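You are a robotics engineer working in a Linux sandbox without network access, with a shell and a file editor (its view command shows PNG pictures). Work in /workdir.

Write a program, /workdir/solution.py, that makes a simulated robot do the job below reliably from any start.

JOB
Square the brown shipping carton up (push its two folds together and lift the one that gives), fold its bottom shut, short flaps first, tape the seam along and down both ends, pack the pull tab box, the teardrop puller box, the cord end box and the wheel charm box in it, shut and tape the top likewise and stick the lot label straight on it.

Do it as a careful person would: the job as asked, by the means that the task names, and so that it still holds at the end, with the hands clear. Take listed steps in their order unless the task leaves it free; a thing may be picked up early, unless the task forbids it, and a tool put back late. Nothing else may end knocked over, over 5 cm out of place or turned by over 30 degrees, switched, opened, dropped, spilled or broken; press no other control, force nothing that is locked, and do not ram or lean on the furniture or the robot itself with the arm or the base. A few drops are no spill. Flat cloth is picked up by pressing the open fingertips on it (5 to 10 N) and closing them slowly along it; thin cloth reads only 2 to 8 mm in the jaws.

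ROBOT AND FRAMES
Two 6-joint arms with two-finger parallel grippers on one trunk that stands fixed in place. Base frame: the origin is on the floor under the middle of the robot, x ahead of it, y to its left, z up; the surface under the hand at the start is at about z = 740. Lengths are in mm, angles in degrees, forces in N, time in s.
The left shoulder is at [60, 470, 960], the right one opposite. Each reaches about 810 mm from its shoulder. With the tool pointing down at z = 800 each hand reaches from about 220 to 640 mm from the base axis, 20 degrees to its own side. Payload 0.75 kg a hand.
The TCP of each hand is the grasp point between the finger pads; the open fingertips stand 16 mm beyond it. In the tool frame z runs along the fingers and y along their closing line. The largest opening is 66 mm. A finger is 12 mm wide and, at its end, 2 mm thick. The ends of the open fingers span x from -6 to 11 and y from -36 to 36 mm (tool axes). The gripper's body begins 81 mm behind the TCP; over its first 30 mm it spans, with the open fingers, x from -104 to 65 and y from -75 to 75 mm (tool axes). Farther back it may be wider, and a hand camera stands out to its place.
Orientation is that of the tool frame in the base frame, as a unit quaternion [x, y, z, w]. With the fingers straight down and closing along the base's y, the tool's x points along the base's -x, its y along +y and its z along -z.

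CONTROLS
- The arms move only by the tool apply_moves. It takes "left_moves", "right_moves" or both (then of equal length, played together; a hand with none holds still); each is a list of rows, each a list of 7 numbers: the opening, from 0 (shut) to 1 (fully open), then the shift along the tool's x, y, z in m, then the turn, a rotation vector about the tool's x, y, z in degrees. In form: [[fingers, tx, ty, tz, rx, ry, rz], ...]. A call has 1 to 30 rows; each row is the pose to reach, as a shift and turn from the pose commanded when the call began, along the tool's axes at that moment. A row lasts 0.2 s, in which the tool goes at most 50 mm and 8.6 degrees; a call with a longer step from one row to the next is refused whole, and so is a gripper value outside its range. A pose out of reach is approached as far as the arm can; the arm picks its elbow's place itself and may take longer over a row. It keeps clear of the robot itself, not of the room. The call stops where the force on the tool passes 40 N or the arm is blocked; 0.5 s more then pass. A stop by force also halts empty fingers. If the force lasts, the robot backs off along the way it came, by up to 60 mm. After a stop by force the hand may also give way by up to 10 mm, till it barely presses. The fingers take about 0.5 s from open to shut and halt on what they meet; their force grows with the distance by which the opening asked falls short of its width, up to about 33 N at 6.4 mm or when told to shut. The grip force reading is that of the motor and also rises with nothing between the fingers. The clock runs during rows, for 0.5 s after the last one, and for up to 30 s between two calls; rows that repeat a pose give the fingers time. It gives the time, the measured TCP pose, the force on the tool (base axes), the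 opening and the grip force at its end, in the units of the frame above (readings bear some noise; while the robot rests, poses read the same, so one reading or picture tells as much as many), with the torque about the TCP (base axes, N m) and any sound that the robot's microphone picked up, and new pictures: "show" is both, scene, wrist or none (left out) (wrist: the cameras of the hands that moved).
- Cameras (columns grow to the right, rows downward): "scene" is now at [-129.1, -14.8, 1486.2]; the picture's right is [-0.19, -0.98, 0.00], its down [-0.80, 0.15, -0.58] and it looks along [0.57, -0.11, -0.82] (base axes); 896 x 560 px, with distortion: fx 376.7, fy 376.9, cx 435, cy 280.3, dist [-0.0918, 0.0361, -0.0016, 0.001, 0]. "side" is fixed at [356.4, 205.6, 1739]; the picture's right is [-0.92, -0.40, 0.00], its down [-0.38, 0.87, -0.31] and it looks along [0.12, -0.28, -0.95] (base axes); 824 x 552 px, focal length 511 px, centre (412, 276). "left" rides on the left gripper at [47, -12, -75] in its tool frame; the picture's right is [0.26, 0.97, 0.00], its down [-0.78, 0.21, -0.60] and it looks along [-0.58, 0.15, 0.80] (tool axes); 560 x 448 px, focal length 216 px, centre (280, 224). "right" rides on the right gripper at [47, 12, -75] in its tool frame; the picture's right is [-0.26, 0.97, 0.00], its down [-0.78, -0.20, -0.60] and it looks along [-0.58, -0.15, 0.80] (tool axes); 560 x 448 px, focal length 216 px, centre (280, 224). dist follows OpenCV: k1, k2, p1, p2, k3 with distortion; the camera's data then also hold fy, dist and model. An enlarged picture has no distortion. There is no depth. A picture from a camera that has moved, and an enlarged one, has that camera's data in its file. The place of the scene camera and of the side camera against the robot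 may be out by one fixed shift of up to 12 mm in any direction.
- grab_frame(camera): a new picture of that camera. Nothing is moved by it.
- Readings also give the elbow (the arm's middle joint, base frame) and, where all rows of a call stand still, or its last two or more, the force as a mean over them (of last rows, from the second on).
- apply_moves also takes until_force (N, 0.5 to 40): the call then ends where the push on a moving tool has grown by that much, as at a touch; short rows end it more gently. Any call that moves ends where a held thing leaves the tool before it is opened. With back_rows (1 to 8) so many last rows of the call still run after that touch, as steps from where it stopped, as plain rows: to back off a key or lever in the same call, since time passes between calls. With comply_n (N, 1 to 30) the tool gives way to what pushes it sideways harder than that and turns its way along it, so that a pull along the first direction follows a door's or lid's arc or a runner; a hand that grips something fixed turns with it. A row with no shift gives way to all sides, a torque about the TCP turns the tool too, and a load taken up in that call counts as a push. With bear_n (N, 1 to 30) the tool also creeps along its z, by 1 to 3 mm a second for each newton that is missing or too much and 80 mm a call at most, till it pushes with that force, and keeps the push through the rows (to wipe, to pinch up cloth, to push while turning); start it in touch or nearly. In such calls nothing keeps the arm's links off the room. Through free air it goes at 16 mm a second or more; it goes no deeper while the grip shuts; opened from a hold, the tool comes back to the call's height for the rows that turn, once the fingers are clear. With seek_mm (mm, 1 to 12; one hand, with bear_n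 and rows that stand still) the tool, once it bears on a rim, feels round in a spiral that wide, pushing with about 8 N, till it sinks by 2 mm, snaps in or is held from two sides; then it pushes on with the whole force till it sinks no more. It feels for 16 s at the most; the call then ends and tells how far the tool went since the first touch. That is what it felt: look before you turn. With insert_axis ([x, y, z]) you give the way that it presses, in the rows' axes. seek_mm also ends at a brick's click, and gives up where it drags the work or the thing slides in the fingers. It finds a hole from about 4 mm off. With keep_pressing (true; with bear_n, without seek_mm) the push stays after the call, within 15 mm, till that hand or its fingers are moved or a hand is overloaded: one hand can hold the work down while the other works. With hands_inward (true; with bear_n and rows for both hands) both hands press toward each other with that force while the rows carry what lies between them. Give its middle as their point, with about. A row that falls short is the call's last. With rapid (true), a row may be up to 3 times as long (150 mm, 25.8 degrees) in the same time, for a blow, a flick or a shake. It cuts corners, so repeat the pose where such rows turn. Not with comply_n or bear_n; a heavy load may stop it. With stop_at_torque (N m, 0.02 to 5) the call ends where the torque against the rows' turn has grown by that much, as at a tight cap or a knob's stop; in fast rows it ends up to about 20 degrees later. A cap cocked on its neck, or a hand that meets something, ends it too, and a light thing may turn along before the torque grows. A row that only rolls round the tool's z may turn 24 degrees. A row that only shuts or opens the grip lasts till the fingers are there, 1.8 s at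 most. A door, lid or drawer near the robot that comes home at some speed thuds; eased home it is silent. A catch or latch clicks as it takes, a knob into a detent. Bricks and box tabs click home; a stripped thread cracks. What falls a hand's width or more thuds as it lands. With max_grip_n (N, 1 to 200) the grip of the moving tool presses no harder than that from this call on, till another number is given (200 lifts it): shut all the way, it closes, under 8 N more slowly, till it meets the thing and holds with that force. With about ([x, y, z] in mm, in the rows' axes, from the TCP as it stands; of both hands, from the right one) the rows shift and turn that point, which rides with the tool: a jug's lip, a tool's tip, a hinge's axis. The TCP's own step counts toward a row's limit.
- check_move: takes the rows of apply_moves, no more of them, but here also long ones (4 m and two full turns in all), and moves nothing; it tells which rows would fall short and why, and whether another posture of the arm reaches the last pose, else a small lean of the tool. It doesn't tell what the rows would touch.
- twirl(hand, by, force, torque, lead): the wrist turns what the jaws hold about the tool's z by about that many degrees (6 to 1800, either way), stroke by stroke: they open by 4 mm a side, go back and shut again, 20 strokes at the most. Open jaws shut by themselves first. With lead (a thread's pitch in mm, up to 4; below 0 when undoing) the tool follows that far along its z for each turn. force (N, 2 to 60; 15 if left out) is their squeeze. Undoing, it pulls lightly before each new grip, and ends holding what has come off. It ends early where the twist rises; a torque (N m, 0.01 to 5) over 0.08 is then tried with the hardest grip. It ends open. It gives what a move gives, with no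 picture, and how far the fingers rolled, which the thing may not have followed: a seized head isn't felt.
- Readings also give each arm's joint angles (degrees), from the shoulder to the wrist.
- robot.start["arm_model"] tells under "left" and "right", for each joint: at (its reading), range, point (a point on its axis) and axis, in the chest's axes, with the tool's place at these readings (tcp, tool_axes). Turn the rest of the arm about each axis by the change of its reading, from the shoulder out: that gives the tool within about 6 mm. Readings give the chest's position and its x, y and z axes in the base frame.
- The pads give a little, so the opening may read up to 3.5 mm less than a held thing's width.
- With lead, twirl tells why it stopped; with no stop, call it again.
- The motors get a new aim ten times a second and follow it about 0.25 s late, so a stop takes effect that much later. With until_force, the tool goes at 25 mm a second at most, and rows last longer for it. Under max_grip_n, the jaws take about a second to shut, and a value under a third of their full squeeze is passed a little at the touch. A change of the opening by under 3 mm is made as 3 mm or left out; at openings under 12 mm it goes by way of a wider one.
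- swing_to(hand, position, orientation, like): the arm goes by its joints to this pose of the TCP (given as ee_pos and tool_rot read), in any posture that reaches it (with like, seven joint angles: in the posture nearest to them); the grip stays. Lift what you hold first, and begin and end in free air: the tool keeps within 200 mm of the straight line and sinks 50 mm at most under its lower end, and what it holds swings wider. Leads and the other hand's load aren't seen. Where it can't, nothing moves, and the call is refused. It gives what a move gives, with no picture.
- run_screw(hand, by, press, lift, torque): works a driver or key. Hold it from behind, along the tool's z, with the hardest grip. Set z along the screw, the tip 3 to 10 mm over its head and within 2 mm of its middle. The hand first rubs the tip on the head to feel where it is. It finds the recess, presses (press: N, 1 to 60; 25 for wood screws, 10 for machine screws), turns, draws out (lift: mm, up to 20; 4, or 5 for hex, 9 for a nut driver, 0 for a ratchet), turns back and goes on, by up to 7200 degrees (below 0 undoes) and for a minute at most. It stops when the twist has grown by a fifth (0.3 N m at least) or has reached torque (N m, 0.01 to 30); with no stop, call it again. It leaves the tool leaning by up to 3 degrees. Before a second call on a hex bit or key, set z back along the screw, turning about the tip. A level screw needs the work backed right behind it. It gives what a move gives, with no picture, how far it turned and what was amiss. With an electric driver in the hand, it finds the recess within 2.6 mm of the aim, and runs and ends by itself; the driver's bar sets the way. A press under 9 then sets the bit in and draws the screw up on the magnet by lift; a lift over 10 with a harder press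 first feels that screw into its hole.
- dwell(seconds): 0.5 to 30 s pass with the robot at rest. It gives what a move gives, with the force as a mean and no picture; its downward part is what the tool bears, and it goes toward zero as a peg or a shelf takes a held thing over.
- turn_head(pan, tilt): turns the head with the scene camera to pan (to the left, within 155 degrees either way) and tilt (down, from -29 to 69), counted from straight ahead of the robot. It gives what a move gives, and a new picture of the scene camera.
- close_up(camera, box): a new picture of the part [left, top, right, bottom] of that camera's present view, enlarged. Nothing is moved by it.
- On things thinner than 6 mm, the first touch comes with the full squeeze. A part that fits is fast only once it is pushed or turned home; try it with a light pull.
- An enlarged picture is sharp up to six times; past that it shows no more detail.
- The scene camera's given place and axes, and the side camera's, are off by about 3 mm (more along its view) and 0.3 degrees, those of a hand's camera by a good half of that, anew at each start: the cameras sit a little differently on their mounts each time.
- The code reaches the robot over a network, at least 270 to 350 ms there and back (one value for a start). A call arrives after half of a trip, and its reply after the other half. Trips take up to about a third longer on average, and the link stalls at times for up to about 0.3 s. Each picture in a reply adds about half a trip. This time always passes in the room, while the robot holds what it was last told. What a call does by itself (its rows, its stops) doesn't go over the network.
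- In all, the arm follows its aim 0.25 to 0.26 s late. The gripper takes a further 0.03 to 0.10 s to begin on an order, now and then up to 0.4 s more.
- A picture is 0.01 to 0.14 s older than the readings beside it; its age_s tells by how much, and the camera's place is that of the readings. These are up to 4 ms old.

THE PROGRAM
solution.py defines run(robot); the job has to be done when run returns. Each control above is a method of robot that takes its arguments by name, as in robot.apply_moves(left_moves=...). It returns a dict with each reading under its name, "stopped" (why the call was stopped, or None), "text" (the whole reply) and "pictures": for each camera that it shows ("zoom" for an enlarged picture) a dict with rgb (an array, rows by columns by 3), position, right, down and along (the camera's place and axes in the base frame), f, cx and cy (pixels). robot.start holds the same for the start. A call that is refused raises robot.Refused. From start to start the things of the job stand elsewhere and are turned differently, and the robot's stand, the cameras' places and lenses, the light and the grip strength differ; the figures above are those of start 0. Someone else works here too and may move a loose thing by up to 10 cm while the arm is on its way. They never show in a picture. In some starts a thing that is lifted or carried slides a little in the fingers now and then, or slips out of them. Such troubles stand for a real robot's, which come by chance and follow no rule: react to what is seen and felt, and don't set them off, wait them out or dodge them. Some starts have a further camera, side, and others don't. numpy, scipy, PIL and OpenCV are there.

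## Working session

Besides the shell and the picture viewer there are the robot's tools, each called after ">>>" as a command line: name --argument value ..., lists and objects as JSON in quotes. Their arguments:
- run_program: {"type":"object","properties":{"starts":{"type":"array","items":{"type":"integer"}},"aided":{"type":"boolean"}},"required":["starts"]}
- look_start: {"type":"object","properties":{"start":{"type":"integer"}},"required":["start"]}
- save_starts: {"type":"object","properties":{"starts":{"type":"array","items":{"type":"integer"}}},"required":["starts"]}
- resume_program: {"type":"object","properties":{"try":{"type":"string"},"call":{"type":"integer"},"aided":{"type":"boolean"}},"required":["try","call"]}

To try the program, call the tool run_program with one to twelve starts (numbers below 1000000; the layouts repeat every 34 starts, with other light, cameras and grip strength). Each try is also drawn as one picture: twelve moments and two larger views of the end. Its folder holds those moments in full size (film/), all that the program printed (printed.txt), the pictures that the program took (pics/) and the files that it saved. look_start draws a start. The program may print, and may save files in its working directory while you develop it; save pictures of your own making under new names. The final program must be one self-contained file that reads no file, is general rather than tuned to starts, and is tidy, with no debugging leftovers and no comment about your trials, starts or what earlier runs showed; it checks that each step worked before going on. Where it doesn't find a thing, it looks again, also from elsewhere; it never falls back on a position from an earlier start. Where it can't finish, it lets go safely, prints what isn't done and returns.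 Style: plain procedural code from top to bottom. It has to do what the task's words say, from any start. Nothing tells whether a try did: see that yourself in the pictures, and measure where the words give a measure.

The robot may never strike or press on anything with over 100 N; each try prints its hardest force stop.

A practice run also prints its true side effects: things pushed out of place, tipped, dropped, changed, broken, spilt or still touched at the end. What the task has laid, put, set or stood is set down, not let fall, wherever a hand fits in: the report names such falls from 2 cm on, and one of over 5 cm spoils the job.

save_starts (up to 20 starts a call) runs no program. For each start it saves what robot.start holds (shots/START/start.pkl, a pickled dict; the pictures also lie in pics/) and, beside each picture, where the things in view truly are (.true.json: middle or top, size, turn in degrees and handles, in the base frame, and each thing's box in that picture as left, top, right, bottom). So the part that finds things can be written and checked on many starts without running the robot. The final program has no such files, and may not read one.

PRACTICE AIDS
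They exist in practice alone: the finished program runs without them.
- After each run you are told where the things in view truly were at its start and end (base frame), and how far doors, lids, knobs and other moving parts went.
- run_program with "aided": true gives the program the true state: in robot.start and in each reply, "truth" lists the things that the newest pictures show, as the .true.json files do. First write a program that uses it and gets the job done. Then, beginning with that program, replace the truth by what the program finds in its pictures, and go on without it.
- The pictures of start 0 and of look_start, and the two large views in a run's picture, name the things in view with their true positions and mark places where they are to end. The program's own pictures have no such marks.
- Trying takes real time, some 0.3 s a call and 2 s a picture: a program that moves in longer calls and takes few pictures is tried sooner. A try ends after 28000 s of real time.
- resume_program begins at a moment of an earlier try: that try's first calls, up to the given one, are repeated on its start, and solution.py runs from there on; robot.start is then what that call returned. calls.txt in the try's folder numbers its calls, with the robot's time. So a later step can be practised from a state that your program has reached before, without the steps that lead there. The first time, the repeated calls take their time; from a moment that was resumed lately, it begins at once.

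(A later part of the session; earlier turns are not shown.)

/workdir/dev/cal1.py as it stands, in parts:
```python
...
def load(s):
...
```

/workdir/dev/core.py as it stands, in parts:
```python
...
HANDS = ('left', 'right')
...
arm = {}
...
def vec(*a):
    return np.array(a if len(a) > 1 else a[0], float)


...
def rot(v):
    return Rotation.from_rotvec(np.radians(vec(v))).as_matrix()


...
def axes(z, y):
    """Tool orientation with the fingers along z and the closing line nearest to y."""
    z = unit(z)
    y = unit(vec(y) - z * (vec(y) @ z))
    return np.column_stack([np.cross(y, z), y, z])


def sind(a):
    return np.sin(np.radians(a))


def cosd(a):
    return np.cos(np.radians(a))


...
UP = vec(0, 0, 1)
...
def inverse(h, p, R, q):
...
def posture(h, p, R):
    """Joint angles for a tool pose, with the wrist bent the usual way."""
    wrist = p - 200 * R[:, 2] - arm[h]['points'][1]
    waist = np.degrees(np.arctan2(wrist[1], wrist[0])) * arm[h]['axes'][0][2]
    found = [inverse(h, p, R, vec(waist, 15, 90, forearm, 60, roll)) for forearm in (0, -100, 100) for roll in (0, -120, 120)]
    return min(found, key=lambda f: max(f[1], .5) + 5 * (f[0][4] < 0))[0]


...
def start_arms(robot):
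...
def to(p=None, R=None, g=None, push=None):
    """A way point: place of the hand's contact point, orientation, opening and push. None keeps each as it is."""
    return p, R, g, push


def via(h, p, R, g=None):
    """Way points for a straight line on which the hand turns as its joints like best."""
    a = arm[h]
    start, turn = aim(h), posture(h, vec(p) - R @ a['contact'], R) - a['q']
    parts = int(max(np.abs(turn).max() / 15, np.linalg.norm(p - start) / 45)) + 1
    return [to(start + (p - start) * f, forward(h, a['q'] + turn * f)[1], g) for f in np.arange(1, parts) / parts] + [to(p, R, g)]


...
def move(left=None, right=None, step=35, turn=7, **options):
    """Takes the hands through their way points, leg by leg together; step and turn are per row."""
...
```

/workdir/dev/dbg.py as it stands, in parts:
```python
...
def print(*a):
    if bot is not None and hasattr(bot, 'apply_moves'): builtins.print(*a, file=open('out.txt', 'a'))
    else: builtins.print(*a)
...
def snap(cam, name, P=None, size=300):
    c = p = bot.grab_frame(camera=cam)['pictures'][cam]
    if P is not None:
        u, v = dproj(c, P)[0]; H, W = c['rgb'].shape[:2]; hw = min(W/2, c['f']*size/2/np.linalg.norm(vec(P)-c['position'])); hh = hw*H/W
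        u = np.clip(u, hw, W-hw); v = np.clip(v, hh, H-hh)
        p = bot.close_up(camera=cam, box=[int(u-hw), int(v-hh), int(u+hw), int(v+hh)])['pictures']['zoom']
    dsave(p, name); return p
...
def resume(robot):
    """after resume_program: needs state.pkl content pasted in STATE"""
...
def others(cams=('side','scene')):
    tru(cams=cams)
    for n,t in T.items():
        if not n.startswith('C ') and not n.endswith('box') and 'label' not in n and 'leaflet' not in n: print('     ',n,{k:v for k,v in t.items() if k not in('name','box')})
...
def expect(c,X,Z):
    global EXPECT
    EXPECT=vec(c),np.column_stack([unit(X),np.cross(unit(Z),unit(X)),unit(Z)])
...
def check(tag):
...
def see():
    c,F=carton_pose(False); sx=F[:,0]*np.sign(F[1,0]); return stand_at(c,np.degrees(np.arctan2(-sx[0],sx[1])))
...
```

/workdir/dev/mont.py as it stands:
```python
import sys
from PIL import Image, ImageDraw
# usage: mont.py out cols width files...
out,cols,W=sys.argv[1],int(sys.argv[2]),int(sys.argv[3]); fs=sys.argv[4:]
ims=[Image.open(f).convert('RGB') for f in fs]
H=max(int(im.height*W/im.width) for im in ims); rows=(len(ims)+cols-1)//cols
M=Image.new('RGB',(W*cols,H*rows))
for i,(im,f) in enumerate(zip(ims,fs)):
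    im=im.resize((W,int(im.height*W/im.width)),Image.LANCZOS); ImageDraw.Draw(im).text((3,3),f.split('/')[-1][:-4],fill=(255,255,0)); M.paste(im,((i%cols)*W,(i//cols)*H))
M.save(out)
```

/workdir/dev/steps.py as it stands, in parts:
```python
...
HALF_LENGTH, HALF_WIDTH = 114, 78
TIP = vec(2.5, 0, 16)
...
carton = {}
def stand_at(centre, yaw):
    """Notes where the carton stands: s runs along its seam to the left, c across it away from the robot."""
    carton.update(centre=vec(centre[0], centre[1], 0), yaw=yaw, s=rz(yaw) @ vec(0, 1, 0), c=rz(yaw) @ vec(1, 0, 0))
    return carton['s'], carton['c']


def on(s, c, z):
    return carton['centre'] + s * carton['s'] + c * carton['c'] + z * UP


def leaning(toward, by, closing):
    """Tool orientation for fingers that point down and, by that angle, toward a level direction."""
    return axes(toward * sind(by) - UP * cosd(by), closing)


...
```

```bash
cd /workdir; cat b.sh r.sh o.sh; cat dev/dry.py; ls dev runs | head -120
```

```text
#!/bin/bash
# b.sh files... : build solution.py from core + dbg + given dev files
cd /workdir; f=""; for x in "$@"; do f="$f dev/$x.py"; done; cat dev/core.py dev/dbg.py $f > solution.py; python3 -m py_compile solution.py
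#!/bin/bash
# r.sh run mark files... : build solution.py for a resume at that mark; prints the call number
cd /workdir; run=$1; mk=$2; shift 2
python3 - "$run" "$mk" > dev/_state.py <<'P'
import sys
run,mk=sys.argv[1:3]
import glob
d=glob.glob(f'/workdir/runs/{run}*')[0]
L=[l for l in open(d+'/marks.txt') if l.split()[0]==mk][-1]
print('import json\nSTATE=json.loads(r"""'+L.split(' ',1)[1].strip()+'""")')
import json
t=json.loads(L.split(' ',1)[1]).get('time')
c=[l.strip() for l in open(d+'/calls.txt') if 'dwell' in l and (t is None or abs(float(l.split()[1])-t)<.6)]
print(d.split('/')[-1],c,file=sys.stderr)
P
./b.sh _state "$@"
#!/bin/bash
# o.sh [cols width names...] : show out.txt of last run and montage
cd /workdir; d=$(ls -dt runs/*/ | head -1); echo $d; cut -c1-${CUT:-190} $d/out.txt | tail -${TAIL:-80}
rm -f v/a.png; if [ -n "$1" ]; then c=$1; w=$2; shift 2; f=""; for n in "$@"; do for g in $d/$n.png; do [ -f $g ] && f="$f $g"; done; done; python3 dev/mont.py v/a.png $c $w $f; fi
"""dry.py [start]: plays solution.py on a kinematic stand-in; prints per-call joint margins where they are poor"""
import sys,pickle,builtins,traceback,numpy as np
G={'__name__':'sol'}; exec(compile(open('/workdir/solution.py').read(),'solution.py','exec'),G); globals().update({k:v for k,v in G.items() if k not in('print','__name__')})
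VERB='-v' in sys.argv
class Dry:
    class Refused(Exception): pass
    def __init__(s,st):
        s.start=st; s.q={h:vec(st[h+'_joint angles'])[JOINTS] for h in HANDS}; s.t=0; s.g={h:1 for h in HANDS}; s.cmd={}
        start_arms(s)
        if 'STATE' in G:
            for h in HANDS: s.q[h]=vec(G['STATE'][h]['q'])-vec(G['STATE'][h].get('offset',[0]*6)); s.cmd[h]=tuple(map(vec,G['STATE'][h]['sent']))
            s.start={**st,**s.reply(),'arm_model':st['arm_model']}
    def reply(s):
        r={'stopped':None,'text':'','time':s.t,'chest position':s.start['chest position']}
        for h in HANDS:
            p,R=forward(h,s.q[h])[:2]
            r.update({h+'_ee_pos':p,h+'_tool_rot':Rotation.from_matrix(R).as_quat(),h+'_joint angles':np.insert(s.q[h],2,0),h+'_wrist_force':np.zeros(3),h+'_torque':np.zeros(3),h+'_gripper_width':66*s.g[h],h+'_gripper_force':0})
        return r
    def line(s): return [f.lineno-OFFS for f in traceback.extract_stack() if f.filename=='solution.py' and f.lineno>OFFS][-2:]
    def apply_moves(s,**k):
        for h in HANDS:
            if h+'_moves' not in k: continue
            p0,R0=s.cmd[h]; Q=[s.q[h]]; miss=0
            for r in k[h+'_moves']:
                s.cmd[h]=p0+R0@vec(r[1:4])*1000,R0@rot(r[4:]); s.g[h]=r[0]; q,m=inverse(h,*s.cmd[h],Q[-1]); Q.append(q); miss=max(miss,m)
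            Q=vec(Q); s.q[h]=Q[-1]; lo,hi=arm[h]['range']; mar=np.minimum(Q-lo,hi-Q).min(0); jump=np.abs(np.diff(Q,axis=0)).max()
            bad=[f'miss {miss:.0f}']*int(miss>1)+[f'elbow {Q[:,2].min():.0f}']*int(Q[:,2].min()<42)+[f'pitch {np.abs(Q[:,4]).min():.0f}']*int(np.abs(Q[:,4]).min()<17)+[f'j{mar.argmin()} margin {mar.min():.0f}']*int(mar.min()<8)+[f'jump {jump:.0f}']*int(jump>22)
            if bad or VERB: print('L',s.line(),h[0],aim(h).round(),Q[-1].round(),*bad)
        s.t+=.2*len(r)+1; return s.reply()
    def swing_to(s,hand,position,orientation,like=None):
        s.cmd[hand]=vec(position),Rotation.from_quat(orientation).as_matrix(); s.q[hand],m=inverse(hand,*s.cmd[hand],vec(like)[JOINTS])
        if m>1 or VERB: print('L',s.line(),'swing',hand,s.q[hand].round(),round(m))
        return s.reply()
    def dwell(s,seconds): return s.reply()
OFFS=open('/workdir/solution.py').read().split('# ---- end of aids')[0].count('\n')+1+(2 if 'STATE' in G else 0)
G['DRY']=True; G['print']=lambda *a:None
for n in ('snap','mark','others','angs','rep'): G[n]=lambda *a,**k:None
G['carton_pose']=lambda show=True:G['EXPECT']
G['feel']=lambda *a,**k:True
st=pickle.load(open('/workdir/shots/29/start.pkl','rb'))
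G['run'](Dry(st)); print('dry done')
dev:
_state.py
c1.py
cal1.py
core.py
dbg.py
dry.py
e1.py
e10.py
e11.py
e12.py
e13.py
e14.py
e15.py
e16.py
e17.py
e18.py
e19.py
e2.py
e20.py
e21.py
e22.py
e23.py
e24.py
e25.py
e26.py
e3.py
e4.py
e5.py
e6.py
e7.py
e8.py
e9.py
fitk.py
fric.py
kin.py
lay.py
lib0.py
mont.py
off.py
offl.py
ol.py
rect.py
srch.py
steps.py
tp.py

runs:
003_start4
004_start4
005_start4
006_start4
007_start4
008_start27
009_start27
010_start27
011_start27
012_start27
013_start27
014_start27
015_start29
016_start29
017_start29
017_start4
018_start29
019_start29
020_start29
021_start29
022_start29
023_start29
024_start29
025_start29
025_start4
026_start29
027_start29
028_start29
029_start29
030_start29
031_start29
032_start29
033_start29
034_start29
035_start27
035_start29
035_start4
036_start29
037_start29
038_start29
039_start29
040_start29
041_start29
042_start29
043_start29
044_start29
045_start29
046_start29
047_start29
048_start29
049_start29
050_start29
051_start29
```

```bash
cd /workdir; cat dev/e7.py; echo ------; cat dev/e16.py; echo ------; cat dev/e23.py; echo -----; cat dev/e24.py; echo; cat dev/srch.py; cat dev/cal1.py; ./r.sh 051 back steps e24; ls runs/051_start29 runs/051_start29/film
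```

```text
def wall_now():
    angs()
    return T['C left wall']['now'] if 'C left wall' in T else T['C right wall']['now'] if 'C right wall' in T else 180-T['C back wall']['now']
def hook(W,f,dz,out=0,x=-30):
    K=vec(0,-110-150*cosd(f)-4*sind(f),744+150*sind(f)-4*cosd(f)+dz)
    e=np.interp(f,[2,25],[4,14]); a=max(f,54)
    return W(*(K+e*vec(0,cosd(a),-sind(a))+out*vec(0,-sind(a),-cosd(a))+[x,0,0]))
def run(robot):
    start_arms(robot)
    swing('left',[300,300,1000],DOWN); swing('right',[300,-400,1000],DOWN)
    C,W=flat_truth()
    RL=C@ry(-45)@rz(-90)@DOWN; RR=C@rx(30)@DOWN
    arm['left']['contact']=vec(2.5,2*np.sign(-RL[2,1]),16); arm['right']['contact']=vec(2.5,-33,16)
    y=-22
    move([to(W(-142,y,820),RL,0),to(W(-142,y,770))],[to(W(-30,-275,820),RR),to(W(-30,-275,770))]); rep('left',J=1); rep('right')
    move(to(W(-142,y,755)),to(W(-30,-275,755)),step=5); rep('left'); rep('right')
    feel({'left':-UP,'right':-UP},hold=2); z={h:point(h)[2] for h in HANDS}; print(z)
    lift=6.5
    for k in range(4):
        go('left',[to(W(-142,y,z['left']+lift+6),push=[0,0,0]),to(W(-142,y,z['left']+lift+6)),to(W(-132,y,z['left']+lift))],step=4); rep('left')
        go('left',to(W(-114,y,z['left']+lift)),step=3); rep('left'); angs()
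        snap('left',f'l0{k}',point('left'),60)
        go('left',to(aim('left')+C@vec(3,0,-4)),step=2); rep('left')
        feel({'left':-UP},hold=5); rep('left')
        h=point('left')[2]-z['left']; print('height',h)
        snap('left',f'l1{k}',point('left'),60)
        C,W=flat_truth()
        if 2<h<7: break
        lift+=-3 if h>7 else 1
        go('left',to(aim('left')+[0,0,10],push=[0,0,0]))
    go('left',to(push=[0,0,-9])); dz=z['right']-740
    mark('lip')
    go('right',to(hook(W,2,dz,-1),push=C@vec(-.5,1.5,0)),step=3)
    f=2
    for top in (50,70,90,110,130,150):
        go('right',[to(hook(W,a,dz),push=C@vec(0,1,0)) for a in np.arange(f+3,top+3,5)],step=10); rep('right',top); wall_now()
        if top in(90,150): snap('scene',f's{top}',W(0,-40,790),600)
        low=max(top-70,2)
        go('right',[to(hook(W,a,dz),push=[0,0,0]) for a in np.arange(top,low-1,-4)],step=10); f=low
        print('rest',wall_now())
    bot.dwell(seconds=10); wall_now()
    snap('scene','s0',W(0,-40,790),600)
    mark('over')
------
def run(robot):
    resume(robot)
    move([to(push=[0,0,0]),to(aim('left')+[-20,0,8]),to(aim('left')+[-60,30,60]),to([330,280,960])],[to(aim('right')+[0,-40,30]),to([350,-260,960])])
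    for h in HANDS: swing(h,arm[h]['p'],arm[h]['R'])
    expect([529,-21,818],[0,1,0],[1,0,0])
    c,F=carton_pose(); C=rz(np.degrees(np.arctan2(F[1,2],F[0,2]))); a=arm['right']; a['contact']=vec(2.5,0,6)
    R0=C@axes([cosd(30),sind(30),0],[0,0,-1]); g=C@vec(-108,0,76.5)
    go('right',[to(c+g-70*R0[:,2]+[0,0,30],R0,.6),to(c+g-40*R0[:,2]),to(c+g)],step=25)
    go('right',[to(g=0),to(),to(),to()])
    Q1=ry(90)@C.T; c1=vec(385,-45,862)
    go('right',to(c+g+[0,0,30]),step=10)
    go('right',[to(c+(c1-c)*f+[0,0,10+40*np.sin(np.pi*f*.9)]+rot(rotvec(Q1)*f)@g,rot(rotvec(Q1)*f)@R0) for f in (.25,.5,.75,1)],turn=5); carton_pose(); rep('right',J=1)
    go('right',to(c1+Q1@g-[0,0,3]),step=6); expect(c1,[0,1,0],-UP)
    go('right',[to(g=.6),to(),to(),to(aim('right')-50*a['R'][:,2])],step=15)
    go('right',to([380,-260,1040],rx(30)@rz(90)@DOWN,1)); kframe()
    mark('stood')
    S={'left':1,'right':-1}
    for h in HANDS: arm[h]['contact']=vec(2.5,0,16)
    def lean(h,l): return axes(-S[h]*s*sind(l)-UP*cosd(l),S[h]*cx)
    def arc(h,f,r,off=0): return W(S[h]*(111-r*sind(f)+(7+off)*cosd(f)),0,903+r*cosd(f)+(7+off)*sind(f))
    for h,o in (('right','left'),('left','right')):
        K,W=kframe(); s,cx=K[:,0],K[:,1]
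        move(**{o:[to(arc(o,0,-5,60)+[0,0,50],lean(o,55),1),to(arc(o,0,-5,0))],h:[to(arc(h,0,62,50)+[0,0,40],lean(h,55),1),to(arc(h,0,62,8))]}); rep(o,J=1); rep(h,J=1)
        for f in (5,10,15,20,30,45,60,75,90):
            go(h,[to(arc(h,f,62-f/6)),to()],step=5); print(f,'lag',(K.T@(point(h)-aim(h))),(K.T@(point(o)-aim(o))),'F',K.T@arm[h]['force'],K.T@arm[o]['force']); carton_pose()
        snap('side','d'+h,W(0,0,900),500)
        move(**{h:[to(arc(h,70,50,20)),to(arc(h,30,60,40))],o:[to(),to(aim(o)+40*S[o]*s)]}); carton_pose()
    mark('shorts')
    K,W=kframe(); s,cx=K[:,0],K[:,1]; RV=axes(-UP,s)
    for depth,gap in ((15,66),(25,66),(25,45),(25,32),(25,22),(25,14)):
        go('right',[to(W(-110,0,1010),RV,1),to(W(-90,0,980)),to(W(-90,0,905-depth))],step=12)
        go('right',[to(W(-116+gap/2,0,905-depth),g=gap/66),to(),to()],step=5); rep('right',(depth,gap)); carton_pose()
        go('right',[to(W(-90,0,905-depth),g=1),to(),to(W(-90,0,980))],step=12); K,W=kframe(); s,cx=K[:,0],K[:,1]
    bot.dwell(seconds=15); carton_pose()
    mark('one')
------
MARKS=('shorts','shut','gun','half','taped')
def run(robot):
    resume(robot); expect([386,-48,861],[0,1,0],-UP); see()
    fold_short_flaps(903,(vec(378,-88,0),21))
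    fold_long_flaps(907)
    take_gun(vec(507,-491,769),7)
    tape_seam(909)
    put_gun_back(vec(507,-491,769),7)
    snap('side','d0',on(0,0,900),400); others(); mark('back')
-----
MARKS=('half','end','wall2','taped')
def run(robot):
    resume(robot); expect([374,-77,861],[-.35,.94,0],-UP); stand_at(MEM['centre'],float(MEM['yaw']))
    tape_seam(909,1)
    put_gun_back(vec(507,-491,769),7)
    snap('side','d0',on(0,0,900),400); others(); mark('back')
    s,c=see(); arm['right']['contact']=TIP
    move(via('left',on(190,0,850),leaning(-s,25,-c),1),via('right',on(-190,0,850),leaning(s,35,c),1))
    snap('left','d1',on(114,0,880),160); snap('right','d2',on(-114,0,880),160)

import pickle,itertools,sys
exec(open('/workdir/dev/core.py').read()); exec(open('/workdir/dev/steps.py').read())
class B: start=pickle.load(open('/workdir/shots/29/start.pkl','rb'))
start_arms(B)
np.set_printoptions(precision=0,suppress=True,linewidth=200)
def sol(h,p,R,ct,q=None):
    p=p-R@ct
    if q is None: q=posture(h,p,R)
    q,m=inverse(h,p,R,q); return q,m,np.linalg.norm(p-200*R[:,2]-arm[h]['points'][1]-arm[h]['chest']*0)
for h in HANDS: print(h,arm[h]['points'],arm[h]['chest'])
def wrist(h,p,R,ct): return np.linalg.norm(p-R@ct-200*R[:,2]-forward(h,arm[h]['angles'])[2][1])
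def ev(x0,y0,psi,L=62,LL=35):
    s,c=stand_at((x0,y0),psi); out=[]
    for hinge in (907,834):
        def pinch(side,angle,back=0):
            Q,R=rot(-side*s*angle),leaning(s,L,side*c); return on(-92,side*75.5,hinge)+Q@(63*UP-back*R[:,2]),Q@R
        top=hinge+2; away=unit(.62*s+.78*c)
        far=max(wrist('right',*pinch(1,0,b),PAD) for b in (0,45))
        q,m=inverse('right',on(-145,0,top-45)-gun_leaning(92)@ROLLER_IN_HAND,gun_leaning(92),vec(50,0,135,-140,55,-20))
        fin=max(wrist('right',on(126,0,z),gun_leaning(36),ROLLER_IN_HAND) for z in (top+10,top-48))
        hold=wrist('left',on(55,55,top),leaning(-away,45,np.cross(away,UP)),TIP)
        lp=min(posture('left',p-R@TIP,R)[4] for p,R in [(on(135,0,hinge-5),leaning(-s,LL,c)),(on(70,0,hinge),leaning(-s,LL,c))])
        out.append([far,q[3],m,fin,hold,lp])
    return vec(out).ravel()
for x0 in (370,390):
  for y0 in (-50,-80,-110):
    for psi in (10,15,20,25):
        print(x0,y0,psi,ev(x0,y0,psi))
exec(open('/workdir/dev/ol.py').read())
class Fake: pass
def chroma(im):
    f=cv2.GaussianBlur(im.astype(np.float32),(0,0),.8)+4
    return np.dstack([np.log(f[...,0]/f[...,2]),np.log(f[...,1]**2/f[...,0]/f[...,2])/2]),f.mean(2)
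def outline(pic,poly):
    ch,v=chroma(pic['rgb']); inside=np.zeros(v.shape,np.uint8); cv2.fillPoly(inside,[np.clip(poly,-3000,3000).astype(np.int32)],1)
    sel=(inside>0)&(v>70)&(ch[...,0]>.3)
    if sel.sum()<500: return np.zeros((0,2))
    m=np.median(ch[sel],0); d=np.hypot((ch[...,0]-m[0])/(.45*m[0]),(ch[...,1]-m[1])/.12)
    mask=cv2.morphologyEx(((d<1)&(v>45)).astype(np.uint8),cv2.MORPH_OPEN,np.ones((3,3),np.uint8))
    n,lab=cv2.connectedComponents(mask); keep=[i for i in range(1,n) if (lab==i).sum()>300 and inside[lab==i].mean()>.5]
    mask=np.isin(lab,keep).astype(np.uint8); mask=cv2.morphologyEx(mask,cv2.MORPH_CLOSE,np.ones((5,5),np.uint8))
    cs=cv2.findContours(mask,cv2.RETR_EXTERNAL,cv2.CHAIN_APPROX_NONE)[0]
    if not cs: return np.zeros((0,2))
    P=np.vstack([c[:,0] for c in cs]); dark=cv2.dilate(cv2.morphologyEx((v<75).astype(np.uint8),cv2.MORPH_OPEN,np.ones((5,5),np.uint8)),np.ones((9,9),np.uint8))
    H,Wd=v.shape; ok=(dark[P[:,1],P[:,0]]==0)&(P[:,0]>3)&(P[:,1]>3)&(P[:,0]<Wd-4)&(P[:,1]<H-4)
    return P[ok][::3]+.5
def side_dist(rays,pos,corners):
    """angular distance of rays to the nearest side"""
    out=[]
    for a,b in zip(corners,np.roll(corners,-1,0)):
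        n=unit(np.cross(a-pos,b-pos)); out.append(rays@n)
    out=vec(out); return out[np.abs(out).argmin(0),np.arange(len(rays))]
def load(s):
    D=pickle.load(open(f'/workdir/runs/035_start{s}/cal.pkl','rb')); f=Fake(); f.start=D[0]['start']; start_arms(f)
    t=D[0]['truth']['C inside']; C=rz(t['yaw']+90); c=vec(t['top'][0], t['top'][1], 0)+C@vec(40, 0, 0); W=lambda x,y,z:c+C@vec(x,y,z)
    K=vec([W(-122,110,745),W(122,110,745),W(122,-260,748),W(-122,-260,748)])
    for d in D[1:]:
        p=d['pic']; px=outline(p,dproj(p,K)); B=np.column_stack([p['right'],p['down'],p['along']])
        d['px']=px; d['rays']=np.column_stack([(px-[p['cx'],p['cy']])/p['f'],np.ones(len(px))])@B.T@d['facing']
        d['cam']=d['facing'].T@(p['position']-d['at']); st=forward(d['h'],d['q']); d['w']=weight_torque(*st); d['st']=st
    return D,K
def resid(x,ds,K,mode):
    out=[]
    for d in ds:
        dq=x[:6].copy()
        if 'flex' in mode: dq+=x[12:18]*d['w']
        if 'play' in mode: dq+=x[18:24]*np.tanh(d['w']/.03)
        if 'gain' in mode: dq+=x[24:30]*(d['q']-arm[d['h']]['zero'])/60
        p,R=forward(d['h'],d['q']+dq)[:2]; R=R@d['st'][1].T@d['facing']; p=p-d['st'][0]+d['at']
        Km=(K-K.mean(0))@rz(x[32]).T+K.mean(0)+[x[30],x[31],0]
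        r=d['rays']@rot(x[6:9]).T@R.T; out.append(side_dist(r,p+R@(d['cam']+x[9:12]),Km)*216)
    return out
if __name__=='__main__':
  for s in (29,4,27):
    D,K=load(s)
    for h in HANDS:
        ds=[d for d in D[1:] if d['h']==h and len(d['px'])>20]
        x=np.zeros(33); prior=np.r_[[5]*6,[.2]*3,[1.5]*3,[1,.3,.3,2,2,2],[1]*6,[1]*6,.5,.5,.3]
        for mode in ([],['flex'],['flex','play'],['flex','play','gain']):
            for sc in (8,1) if not mode else (1,):
                r=least_squares(lambda x:np.r_[np.concatenate(resid(x,ds,K,mode)),x/prior*3],x,loss='soft_l1' if sc>1 else 'cauchy',f_scale=sc,max_nfev=25); x=r.x
            e=resid(x,ds,K,mode); print(s,h,mode,'med',np.median(np.abs(np.concatenate(e))).round(2),'off',x[:6],'flex',x[12:18].round(2).tolist() if mode else '','play',x[18:24] if len(mode)>1 else '',x[24:30] if len(mode)>2 else '')
        print('   ',vec([np.median(np.abs(v)) for v in e]),x[6:12],x[30:])
runs/051_start29:
calls.txt
d0.json
d0.png
d1.json
d1.png
d2.json
d2.png
film
film.png
marks.txt
out.txt
pics
printed.txt
solution.py

runs/051_start29/film:
00_286s.png
01_292s.png
02_297s.png
03_309s.png
04_316s.png
05_322s.png
06_325s.png
07_330s.png
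08_335s.png
09_343s.png
10_364s.png
11_378s.png051_start29 ['211 365.4 s dwell']
```

View /workdir/start0/pics/000_scene.png

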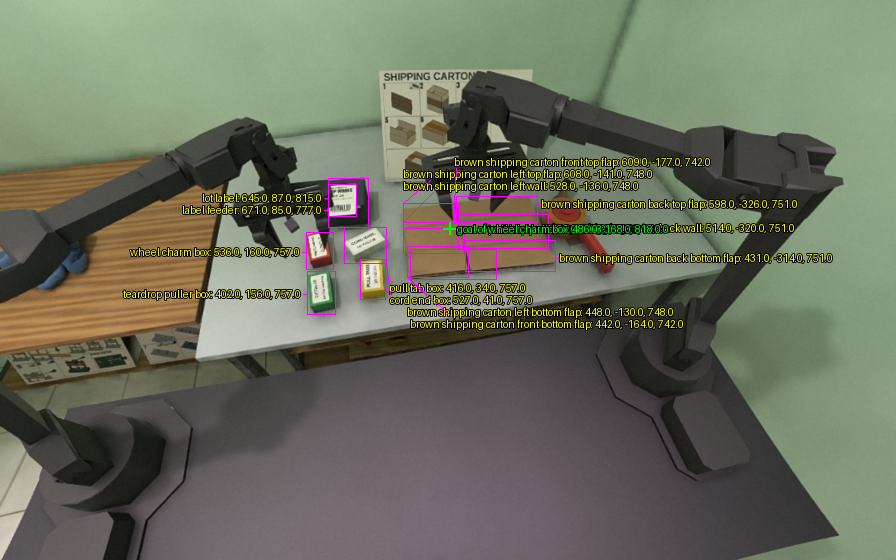

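```bash
cd /workdir; cat > dev/srch2.py <<'E'
import pickle,itertools,sys
exec(open('/workdir/dev/core.py').read()); exec(open('/workdir/dev/steps.py').read())
class B: start=pickle.load(open('/workdir/shots/29/start.pkl','rb'))
start_arms(B)
np.set_printoptions(precision=0,suppress=True,linewidth=200)
def path(h,d,sg,ym,cm,f0,f1,y0=21,c0=(375,-80),y1=21,c1=(378,-88)):
    sd=1 if h=='left' else -1; out=[]
    for f in np.linspace(-.2,1.2,29):
        w=np.clip(min((f+.2)/.3,(1.2-f)/.3),0,1); t=np.clip(f,0,1)
        yaw=(y0 if f<.5 else y1)*(1-w)+ym*w; cc=vec(c0 if f<.5 else c1)*(1-w)+vec(cm)*w; z=(861 if f<.5 else 788)*(1-w)+w*(905-25*t)
        s,c=stand_at(cc,yaw); ph=(f0 if t<.5 else f1)*cosd(180*t)
        Q=rot(s*d*180*t); R=Q@axes(-sd*s*cosd(ph)-UP*sind(ph),sg*c); out.append((on(sd*114,0,z),R))
    return out
def ev(h,P):
    p,R=P[0]; q=posture(h,p-R@TIP,R); Q=[];M=0
    for p,R in P:
        q,m=inverse(h,p-R@TIP,R,q); Q.append(q); M=max(M,m)
    Q=vec(Q); lo,hi=arm[h]['range']
    return M,np.minimum(Q-lo,hi-Q).min(),np.abs(Q[:,4]).min(),Q[:,2].min(),np.abs(np.diff(Q,axis=0)).max(),Q
if __name__=='__main__':
  for ym,cm in ((21,(378,-80)),(0,(380,-40)),(0,(380,0)),(-10,(380,0))):
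    for d in (1,-1):
        for h in HANDS:
            for sg in (1,-1):
                for f0 in ((60,) if h=='left' else (45,60)):
                    r=ev(h,path(h,d,sg,ym,cm,f0,f0))
                    if r[0]<1: print(ym,cm,d,h,sg,f0,'margin %.0f pitch %.0f elbow %.0f jump %.0f'%r[1:5],r[5][0],r[5][14],r[5][-1])
E
python3 dev/srch2.py
```

```text
21 (378, -80) 1 right -1 45 margin 20 pitch 55 elbow 73 jump 17 [  19.   28.   99.   51.   66. -119.] [ 11.  46.  95.  82.  96. -51.] [18. 38. 99. 54. 61. 51.]
21 (378, -80) 1 right -1 60 margin 17 pitch 41 elbow 64 jump 24 [  25.   25.   97.   35.   61. -104.] [ 11.  46.  95.  82.  96. -51.] [ 23.  33. 100.  39.  53.  67.]
21 (378, -80) -1 right 1 45 margin 19 pitch 56 elbow 73 jump 17 [19. 29. 99. 51. 66. 60.] [ 11.  46.  95.  82.  96. -51.] [  18.   37.  100.   54.   60. -129.]
21 (378, -80) -1 right 1 60 margin 17 pitch 43 elbow 64 jump 24 [25. 25. 97. 35. 61. 75.] [ 11.  46.  95.  82.  96. -51.] [  24.   33.  100.   39.   53. -113.]
0 (380, -40) 1 left 1 60 margin 15 pitch 9 elbow 82 jump 93 [ 56.  22. 101.  14.  28. -24.] [ 29.  38. 115. 116.  77. -66.] [ 56.  32. 103.  23.  17. 147.]
0 (380, -40) 1 right -1 45 margin 32 pitch 32 elbow 99 jump 25 [  19.   28.   99.   51.   66. -119.] [ 17.  35. 122. 106.  83. -68.] [18. 38. 99. 54. 61. 51.]
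0 (380, -40) 1 right -1 60 margin 31 pitch 15 elbow 93 jump 53 [  25.   25.   97.   35.   61. -104.] [ 17.  35. 122. 106.  83. -68.] [ 23.  33. 100.  39.  53.  67.]
0 (380, -40) -1 left -1 60 margin 17 pitch 10 elbow 83 jump 98 [ 55.  22. 103.  15.  27. 155.] [ 29.  38. 115. 116.  77. -66.] [ 56.  32. 102.  21.  18. -32.]
0 (380, -40) -1 right 1 45 margin 33 pitch 32 elbow 99 jump 26 [19. 29. 99. 51. 66. 60.] [ 17.  35. 122. 106.  83. -68.] [  18.   37.  100.   54.   60. -129.]
0 (380, -40) -1 right 1 60 margin 32 pitch 16 elbow 94 jump 58 [25. 25. 97. 35. 61. 75.] [ 17.  35. 122. 106.  83. -68.] [  24.   33.  100.   39.   53. -113.]
0 (380, 0) 1 left 1 60 margin 23 pitch 11 elbow 88 jump 69 [ 56.  22. 101.  14.  28. -24.] [ 24.  37. 119. 112.  80. -67.] [ 56.  32. 103.  23.  17. 147.]
0 (380, 0) 1 right -1 45 margin 32 pitch 28 elbow 98 jump 28 [  19.   28.   99.   51.   66. -119.] [ 23.  37. 119. 112.  80. -67.] [18. 38. 99. 54. 61. 51.]
0 (380, 0) 1 right -1 60 margin 23 pitch 11 elbow 88 jump 68 [  25.   25.   97.   35.   61. -104.] [ 23.  37. 119. 112.  80. -67.] [ 23.  33. 100.  39.  53.  67.]
0 (380, 0) -1 left -1 60 margin 20 pitch 13 elbow 89 jump 75 [ 55.  22. 103.  15.  27. 155.] [ 24.  37. 119. 112.  80. -67.] [ 56.  32. 102.  21.  18. -32.]
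0 (380, 0) -1 right 1 45 margin 31 pitch 27 elbow 99 jump 29 [19. 29. 99. 51. 66. 60.] [ 23.  37. 119. 112.  80. -67.] [  18.   37.  100.   54.   60. -129.]
0 (380, 0) -1 right 1 60 margin 25 pitch 13 elbow 89 jump 75 [25. 25. 97. 35. 61. 75.] [ 23.  37. 119. 112.  80. -67.] [  24.   33.  100.   39.   53. -113.]
-10 (380, 0) 1 left 1 60 margin 24 pitch 17 elbow 73 jump 40 [ 56.  22. 101.  14.  28. -24.] [ 21.  42. 105.  99.  84. -58.] [ 56.  32. 103.  23.  17. 147.]
-10 (380, 0) 1 right -1 45 margin 11 pitch 18 elbow 99 jump 38 [  19.   28.   99.   51.   66. -119.] [ 29.  33. 130. 127.  79. -76.] [18. 38. 99. 54. 61. 51.]
-10 (380, 0) -1 left -1 60 margin 20 pitch 18 elbow 73 jump 41 [ 55.  22. 103.  15.  27. 155.] [ 21.  42. 105.  99.  84. -58.] [ 56.  32. 102.  21.  18. -32.]
-10 (380, 0) -1 right 1 45 margin 12 pitch 17 elbow 99 jump 44 [19. 29. 99. 51. 66. 60.] [ 29.  33. 130. 127.  79. -76.] [  18.   37.  100.   54.   60. -129.]
-10 (380, 0) -1 right 1 60 margin 19 pitch 5 elbow 97 jump 43 [25. 25. 97. 35. 61. 75.] [ 29.  33. 130. -53. -79. 104.] [  24.   33.  100. -141.  -53.   68.]
```

```bash
cd /workdir; python3 - <<'E'
s=open('dev/steps.py').read()
s+='''

# ---------------------------------------------------------------- turning over

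def clasp(centre, yaw, z, leans, roll=0, gap=0, squeeze=6):
    """Way points at which the open fingertips of both hands bear on the carton's end walls."""
    s, c = stand_at(centre, yaw)
    return [to(on(end * (HALF_LENGTH + gap), 0, z), rot(-s * roll) @ leaning(-end * s, lean, -end * c), 1, -end * squeeze * s)
            for end, lean in zip((1, -1), leans)]


def both(legs, **options):
    return move(*map(list, zip(*legs)), **options)


def turn_over(centre, yaw):
    """Lifts the carton between both hands, rolls it half a turn and sets it down there."""
    was = carton['centre'], carton['yaw']
    for h in HANDS:
        arm[h]['contact'] = TIP
    first = clasp(*was, 960, (30, 45), gap=70, squeeze=0)
    move(*[via(h, *way[:3]) for h, way in zip(HANDS, first)])
    both([clasp(*was, 866, (30, 45), gap=22, squeeze=0)])
    both([clasp(*was, 866, (30, 45), gap=2, squeeze=0), clasp(*was, 866, (30, 45)), clasp(*was, 866, (30, 45))], step=6)
    check('clasped')
    both([clasp(*was, 885, (30, 45))] + [clasp(was[0] + (centre - was[0]) * f, was[1] + (yaw - was[1]) * f, 915, (30, 45)) for f in (1 / 3, 2 / 3, 1)], step=15, turn=4)
    check('lifted')
    both([clasp(centre, yaw, 915, (90, 90))], turn=4)
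    check('level')
    both([clasp(centre, yaw, 915, (90, 90), roll) for roll in (60, 120, 180)], turn=6)
    check('rolled')
    both([clasp(centre, yaw, 840, (135, 135), 180)], step=10, turn=4)
    check('pitched')
    both([clasp(centre, yaw, 800, (135, 135), 180), clasp(centre, yaw, 780, (135, 135), 180), clasp(centre, yaw, 780, (135, 135), 180)], step=5)
    check('down')
    both([clasp(centre, yaw, 785, (135, 135), 180, 0, 0), clasp(centre, yaw, 790, (135, 135), 180, 20, 0), clasp(centre, yaw, 950, (150, 140), 180, 60, 0)], step=20)
    check('upright')
'''
open('dev/steps.py','w').write(s)
E
cat > dev/e27.py <<'E'
MARKS=('upright',)
def run(robot):
    resume(robot); expect([372,-79,861],[-.35,.94,0],-UP); see()
    turn_over(vec(370,0,0),-8)
    snap('scene','d0',on(0,0,830),500); others()
E
./r.sh 051 back steps e27; python3 dev/dry.py -v
```

```text
L [214, 195] l [308.  93. 960.] [40.  8. 96. 26. 60. 69.]
L [214, 195] r [ 436. -251.  960.] [11. 20. 90. 41. 83. 66.]
L [214, 195] l [308.  93. 960.] [ 52.   0. 110.  14.  40. 155.]
L [214, 195] r [ 436. -251.  960.] [11. 20. 90. 41. 83. 66.]
L [196, 186] l [325.  48. 866.] [ 54.  18. 107.  18.  26. 151.]
L [196, 186] r [ 419. -206.  866.] [18. 28. 99. 46. 68. 58.]
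L [197, 186] l [332.  28. 866.] [ 56.  21. 101.  17.  27. 155.]
L [197, 186] r [ 412. -186.  866.] [ 23.  26. 100.  51.  67.  60.]
L [199, 186] l [386. 113. 915.] [ 37.  18.  95.  39.  55. 101.]
L [199, 186] r [ 354. -113.  915.] [ 40.   7. 118.  62.  35.  85.]
L [201, 186] l [386. 113. 915.] [ 23.  36. 111. 103.  83.  31.]
L [201, 186] r [ 354. -113.  915.] [ 31.  29. 129. 121.  79.  15.]
L [203, 186] l [386. 113. 915.] [  24.   34.  112.  103.   83. -148.]
L [203, 186] r [ 354. -113.  915.] [  31.   27.  131.  121.   78. -164.]
L [205, 186] l [386. 113. 840.] [  33.   25.  106.   68.   47. -113.]
L [205, 186] r [ 354. -113.  840.] [  40.   19.  120.   81.   31. -118.]
L [207, 186] l [386. 113. 780.] [  33.   35.  106.   76.   44. -125.]
L [207, 186] r [ 354. -113.  780.] [  40.   29.  120.   98.   33. -138.]
L [209, 186] l [394. 172. 950.] [ 29.  10.  98.  33.  63. -82.]
L [209, 186] r [ 346. -172.  950.] [ 33.  -3. 119.  42.  44. -81.]
dry done051_start29 ['211 365.4 s dwell']
```

```bash
cd /workdir; sed -i 's/vec(370,0,0),-8/vec(370,0,0),-4/' dev/e27.py; ./r.sh 051 back steps e27; python3 dev/dry.py
```

```text
dry done051_start29 ['211 365.4 s dwell']
```

>>> resume_program --try "051_start29" --call 211 --aided true

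```text
start 29: the program crashed; ended at 401 s after 18 calls; force stops 1, the hardest at 56 N; side effects: lot carton left is still touched; lot carton front bottom is still touched; picture: runs/052_start29/film.png
truly, at the start (base frame, mm): pull tab box middle [355.0, 142.0, 757.0], turned -127.0 degrees; brown shipping carton inside top [474.0, -34.0, 818.0], turned -92.0 degrees; teardrop puller box middle [342.0, 263.0, 757.0], turned 54.0 degrees; cord end box middle [557.0, 146.0, 757.0], turned -133.0 degrees; wheel charm box middle [495.0, 263.0, 757.0], turned 129.0 degrees; lot label middle [654.0, 215.0, 815.0], turned -90.0 degrees; brown shipping carton left bottom flap middle [435.0, 2.0, 748.0], turned to 0.0 degrees (shut 90.0, open 0.0); brown shipping carton front bottom flap middle [430.0, -33.0, 742.0], turned to 0.0 degrees (shut 90.0, open 0.0); brown shipping carton back bottom flap middle [425.0, -182.0, 751.0], turned to 0.0 degrees (shut 90.0, open 0.0); brown shipping carton right bottom flap middle [428.0, -218.0, 744.0], turned to -0.0 degrees (shut 90.0, open 0.0); brown shipping carton left wall middle [515.0, 0.0, 748.0], turned to 2.0 degrees (shut 90.0, open 0.0); brown shipping carton back wall middle [509.0, -185.0, 751.0], turned to 178.0 degrees (shut 90.0, open 0.0); brown shipping carton left top flap middle [595.0, -3.0, 748.0], turned to 0.0 degrees (shut 90.0, open 0.0); label feeder middle [680.0, 215.0, 777.0], turned -90.0 degrees; brown shipping carton front top flap middle [597.0, -38.0, 742.0], turned to 0.0 degrees (shut 90.0, open 0.0)
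truly, at the end (base frame, mm): brown shipping carton middle [368.0, -14.0, 861.0], turned -90.0 degrees; pull tab box middle [359.0, 161.0, 757.0], turned -125.0 degrees; brown shipping carton inside top [445.0, -14.0, 900.0], turned -90.0 degrees; teardrop puller box middle [342.0, 263.0, 757.0], turned 54.0 degrees; cord end box middle [561.0, 175.0, 757.0], turned -135.0 degrees; wheel charm box middle [495.0, 263.0, 757.0], turned 129.0 degrees; lot label middle [654.0, 215.0, 815.0], turned -90.0 degrees; brown shipping carton left bottom flap middle [443.0, 57.0, 902.0], turned to 90.0 degrees (shut 90.0, open 0.0); brown shipping carton left wall middle [444.0, 96.0, 860.0], turned to 88.0 degrees (shut 90.0, open 0.0); brown shipping carton right bottom flap middle [446.0, -90.0, 902.0], turned to 90.0 degrees (shut 90.0, open 0.0); brown shipping carton front bottom flap middle [406.0, -14.0, 906.0], turned to 90.3 degrees (shut 90.0, open 0.0); brown shipping carton right wall middle [445.0, -128.0, 860.0], turned to 88.0 degrees (shut 90.0, open 0.0); brown shipping carton back bottom flap middle [483.0, -19.0, 906.0], turned to 90.2 degrees (shut 90.0, open 0.0); brown shipping carton left top flap middle [444.0, 96.0, 780.0], turned to -1.3 degrees (shut 90.0, open 0.0); brown shipping carton right top flap middle [445.0, -127.0, 780.0], turned to 1.4 degrees (shut 90.0, open 0.0); brown shipping carton front top flap middle [361.0, -14.0, 777.0], turned to -10.3 degrees (shut 90.0, open 0.0)
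truly, parts that move: brown shipping carton left bottom flap turns from 90 (shut) to 0 (open) degrees: 0 at the start, 0 to 90.1 on the way, 90 at the end; brown shipping carton front bottom flap turns from 90 (shut) to 0 (open) degrees: 0 at the start, 0 to 90.4 on the way, 90.3 at the end; brown shipping carton back bottom flap turns from 90 (shut) to 0 (open) degrees: 0 at the start, 0 to 90.3 on the way, 90.2 at the end; brown shipping carton right bottom flap turns from 90 (shut) to 0 (open) degrees: -0 at the start, -0 to 90.5 on the way, 90 at the end; brown shipping carton left wall turns from 90 (shut) to 0 (open) degrees: 2 at the start, 2 to 88.1 on the way, 88 at the end; brown shipping carton back wall turns from 90 (shut) to 0 (open) degrees: 178 at the start, 92 to 178 on the way, 92 at the end; brown shipping carton left top flap turns from 90 (shut) to 0 (open) degrees: 0 at the start, -1.3 to 4.3 on the way, -1.3 at the end; brown shipping carton front top flap turns from 90 (shut) to 0 (open) degrees: 0 at the start, -14.9 to 0.4 on the way, -10.3 at the end
Traceback (most recent call last):
  File "solution.py", line 684, in run
    turn_over(vec(370,0,0),-4)
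    ~~~~~~~~~^^^^^^^^^^^^^^^^^
  File "solution.py", line 675, in turn_over
    both([clasp(centre, yaw, 840, (135, 135), 180)], step=10, turn=4)
    ~~~~^^^^^^^^^^^^^^^^^^^^^^^^^^^^^^^^^^^^^^^^^^^^^^^^^^^^^^^^^^^^^
  File "solution.py", line 656, in both
    return move(*map(list, zip(*legs)), **options)
  File "solution.py", line 274, in move
    return send(rows, **options)
  File "solution.py", line 454, in send
    raise GiveUp('stopped')
<run_path>.GiveUp: stopped
```

```bash
cd /workdir; CUT=220 ./o.sh
```

```text
runs/052_start29/
clasped   t=380 d [ -3.4  -3.7 863.6] yaw 0.7 tilt 2 bbf=90 fbf=90 lbf=90 lw=88 rbf=90 rw=88 | L [ 3.7  0.1 -4.3] R [-6.4  7.2  7.6] 
lifted    t=384 d [ -5.4 -10.6 876.9] yaw 0.4 tilt 1 bbf=90 fbf=90 lbf=90 ltf=4 lw=88 rbf=90 rw=88 | L [1.3 4.2 2.2] R [-9.2 15.3  1.8] 
level     t=389 d [ -5.9 -13.1 859.2] yaw 4.7 tilt 2 bbf=90 fbf=90 lbf=90 lw=88 rbf=90 rw=88 | L [-10.7  -9.2   1.7] R [ 6.8 -8.5  0.7] 
rolled    t=397 d [ -4.1  64.  861. ] yaw 5.5 tilt 0 bbf=90 fbf=90 ftf=-7 lbf=90 lw=88 rbf=90 rw=88 | L [-10.4  -9.6   8.8] R [ 7.4 -6.8  8.6] 
   >> stopped in row 12 (left hand): the force on the tool passed its limit at 56 N (the readings are from after the stop); the commanded pose is now the measured one
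stopped: stopped in row 12 (left hand): the force on the tool passed its limit at 56 N (the readings are from after the stop); the commanded pose is now the measured one
abort t=401 l aim [402.6  98.2 904.4] err [0. 0. 0.] rot [-0. -0.  0.] F [-2.6  1.   4.7] w 65.4 J [  30.6   19.8  109.1   74.5   45.  -120.5]
abort t=401 r aim [380.8 -85.4 908.1] err [0. 0. 0.] rot [ 0. -0.  0.] F [3.9 2.8 4.7] w 65.7 J [  35.2   15.9  116.1   86.3   37.2 -127.3]
```

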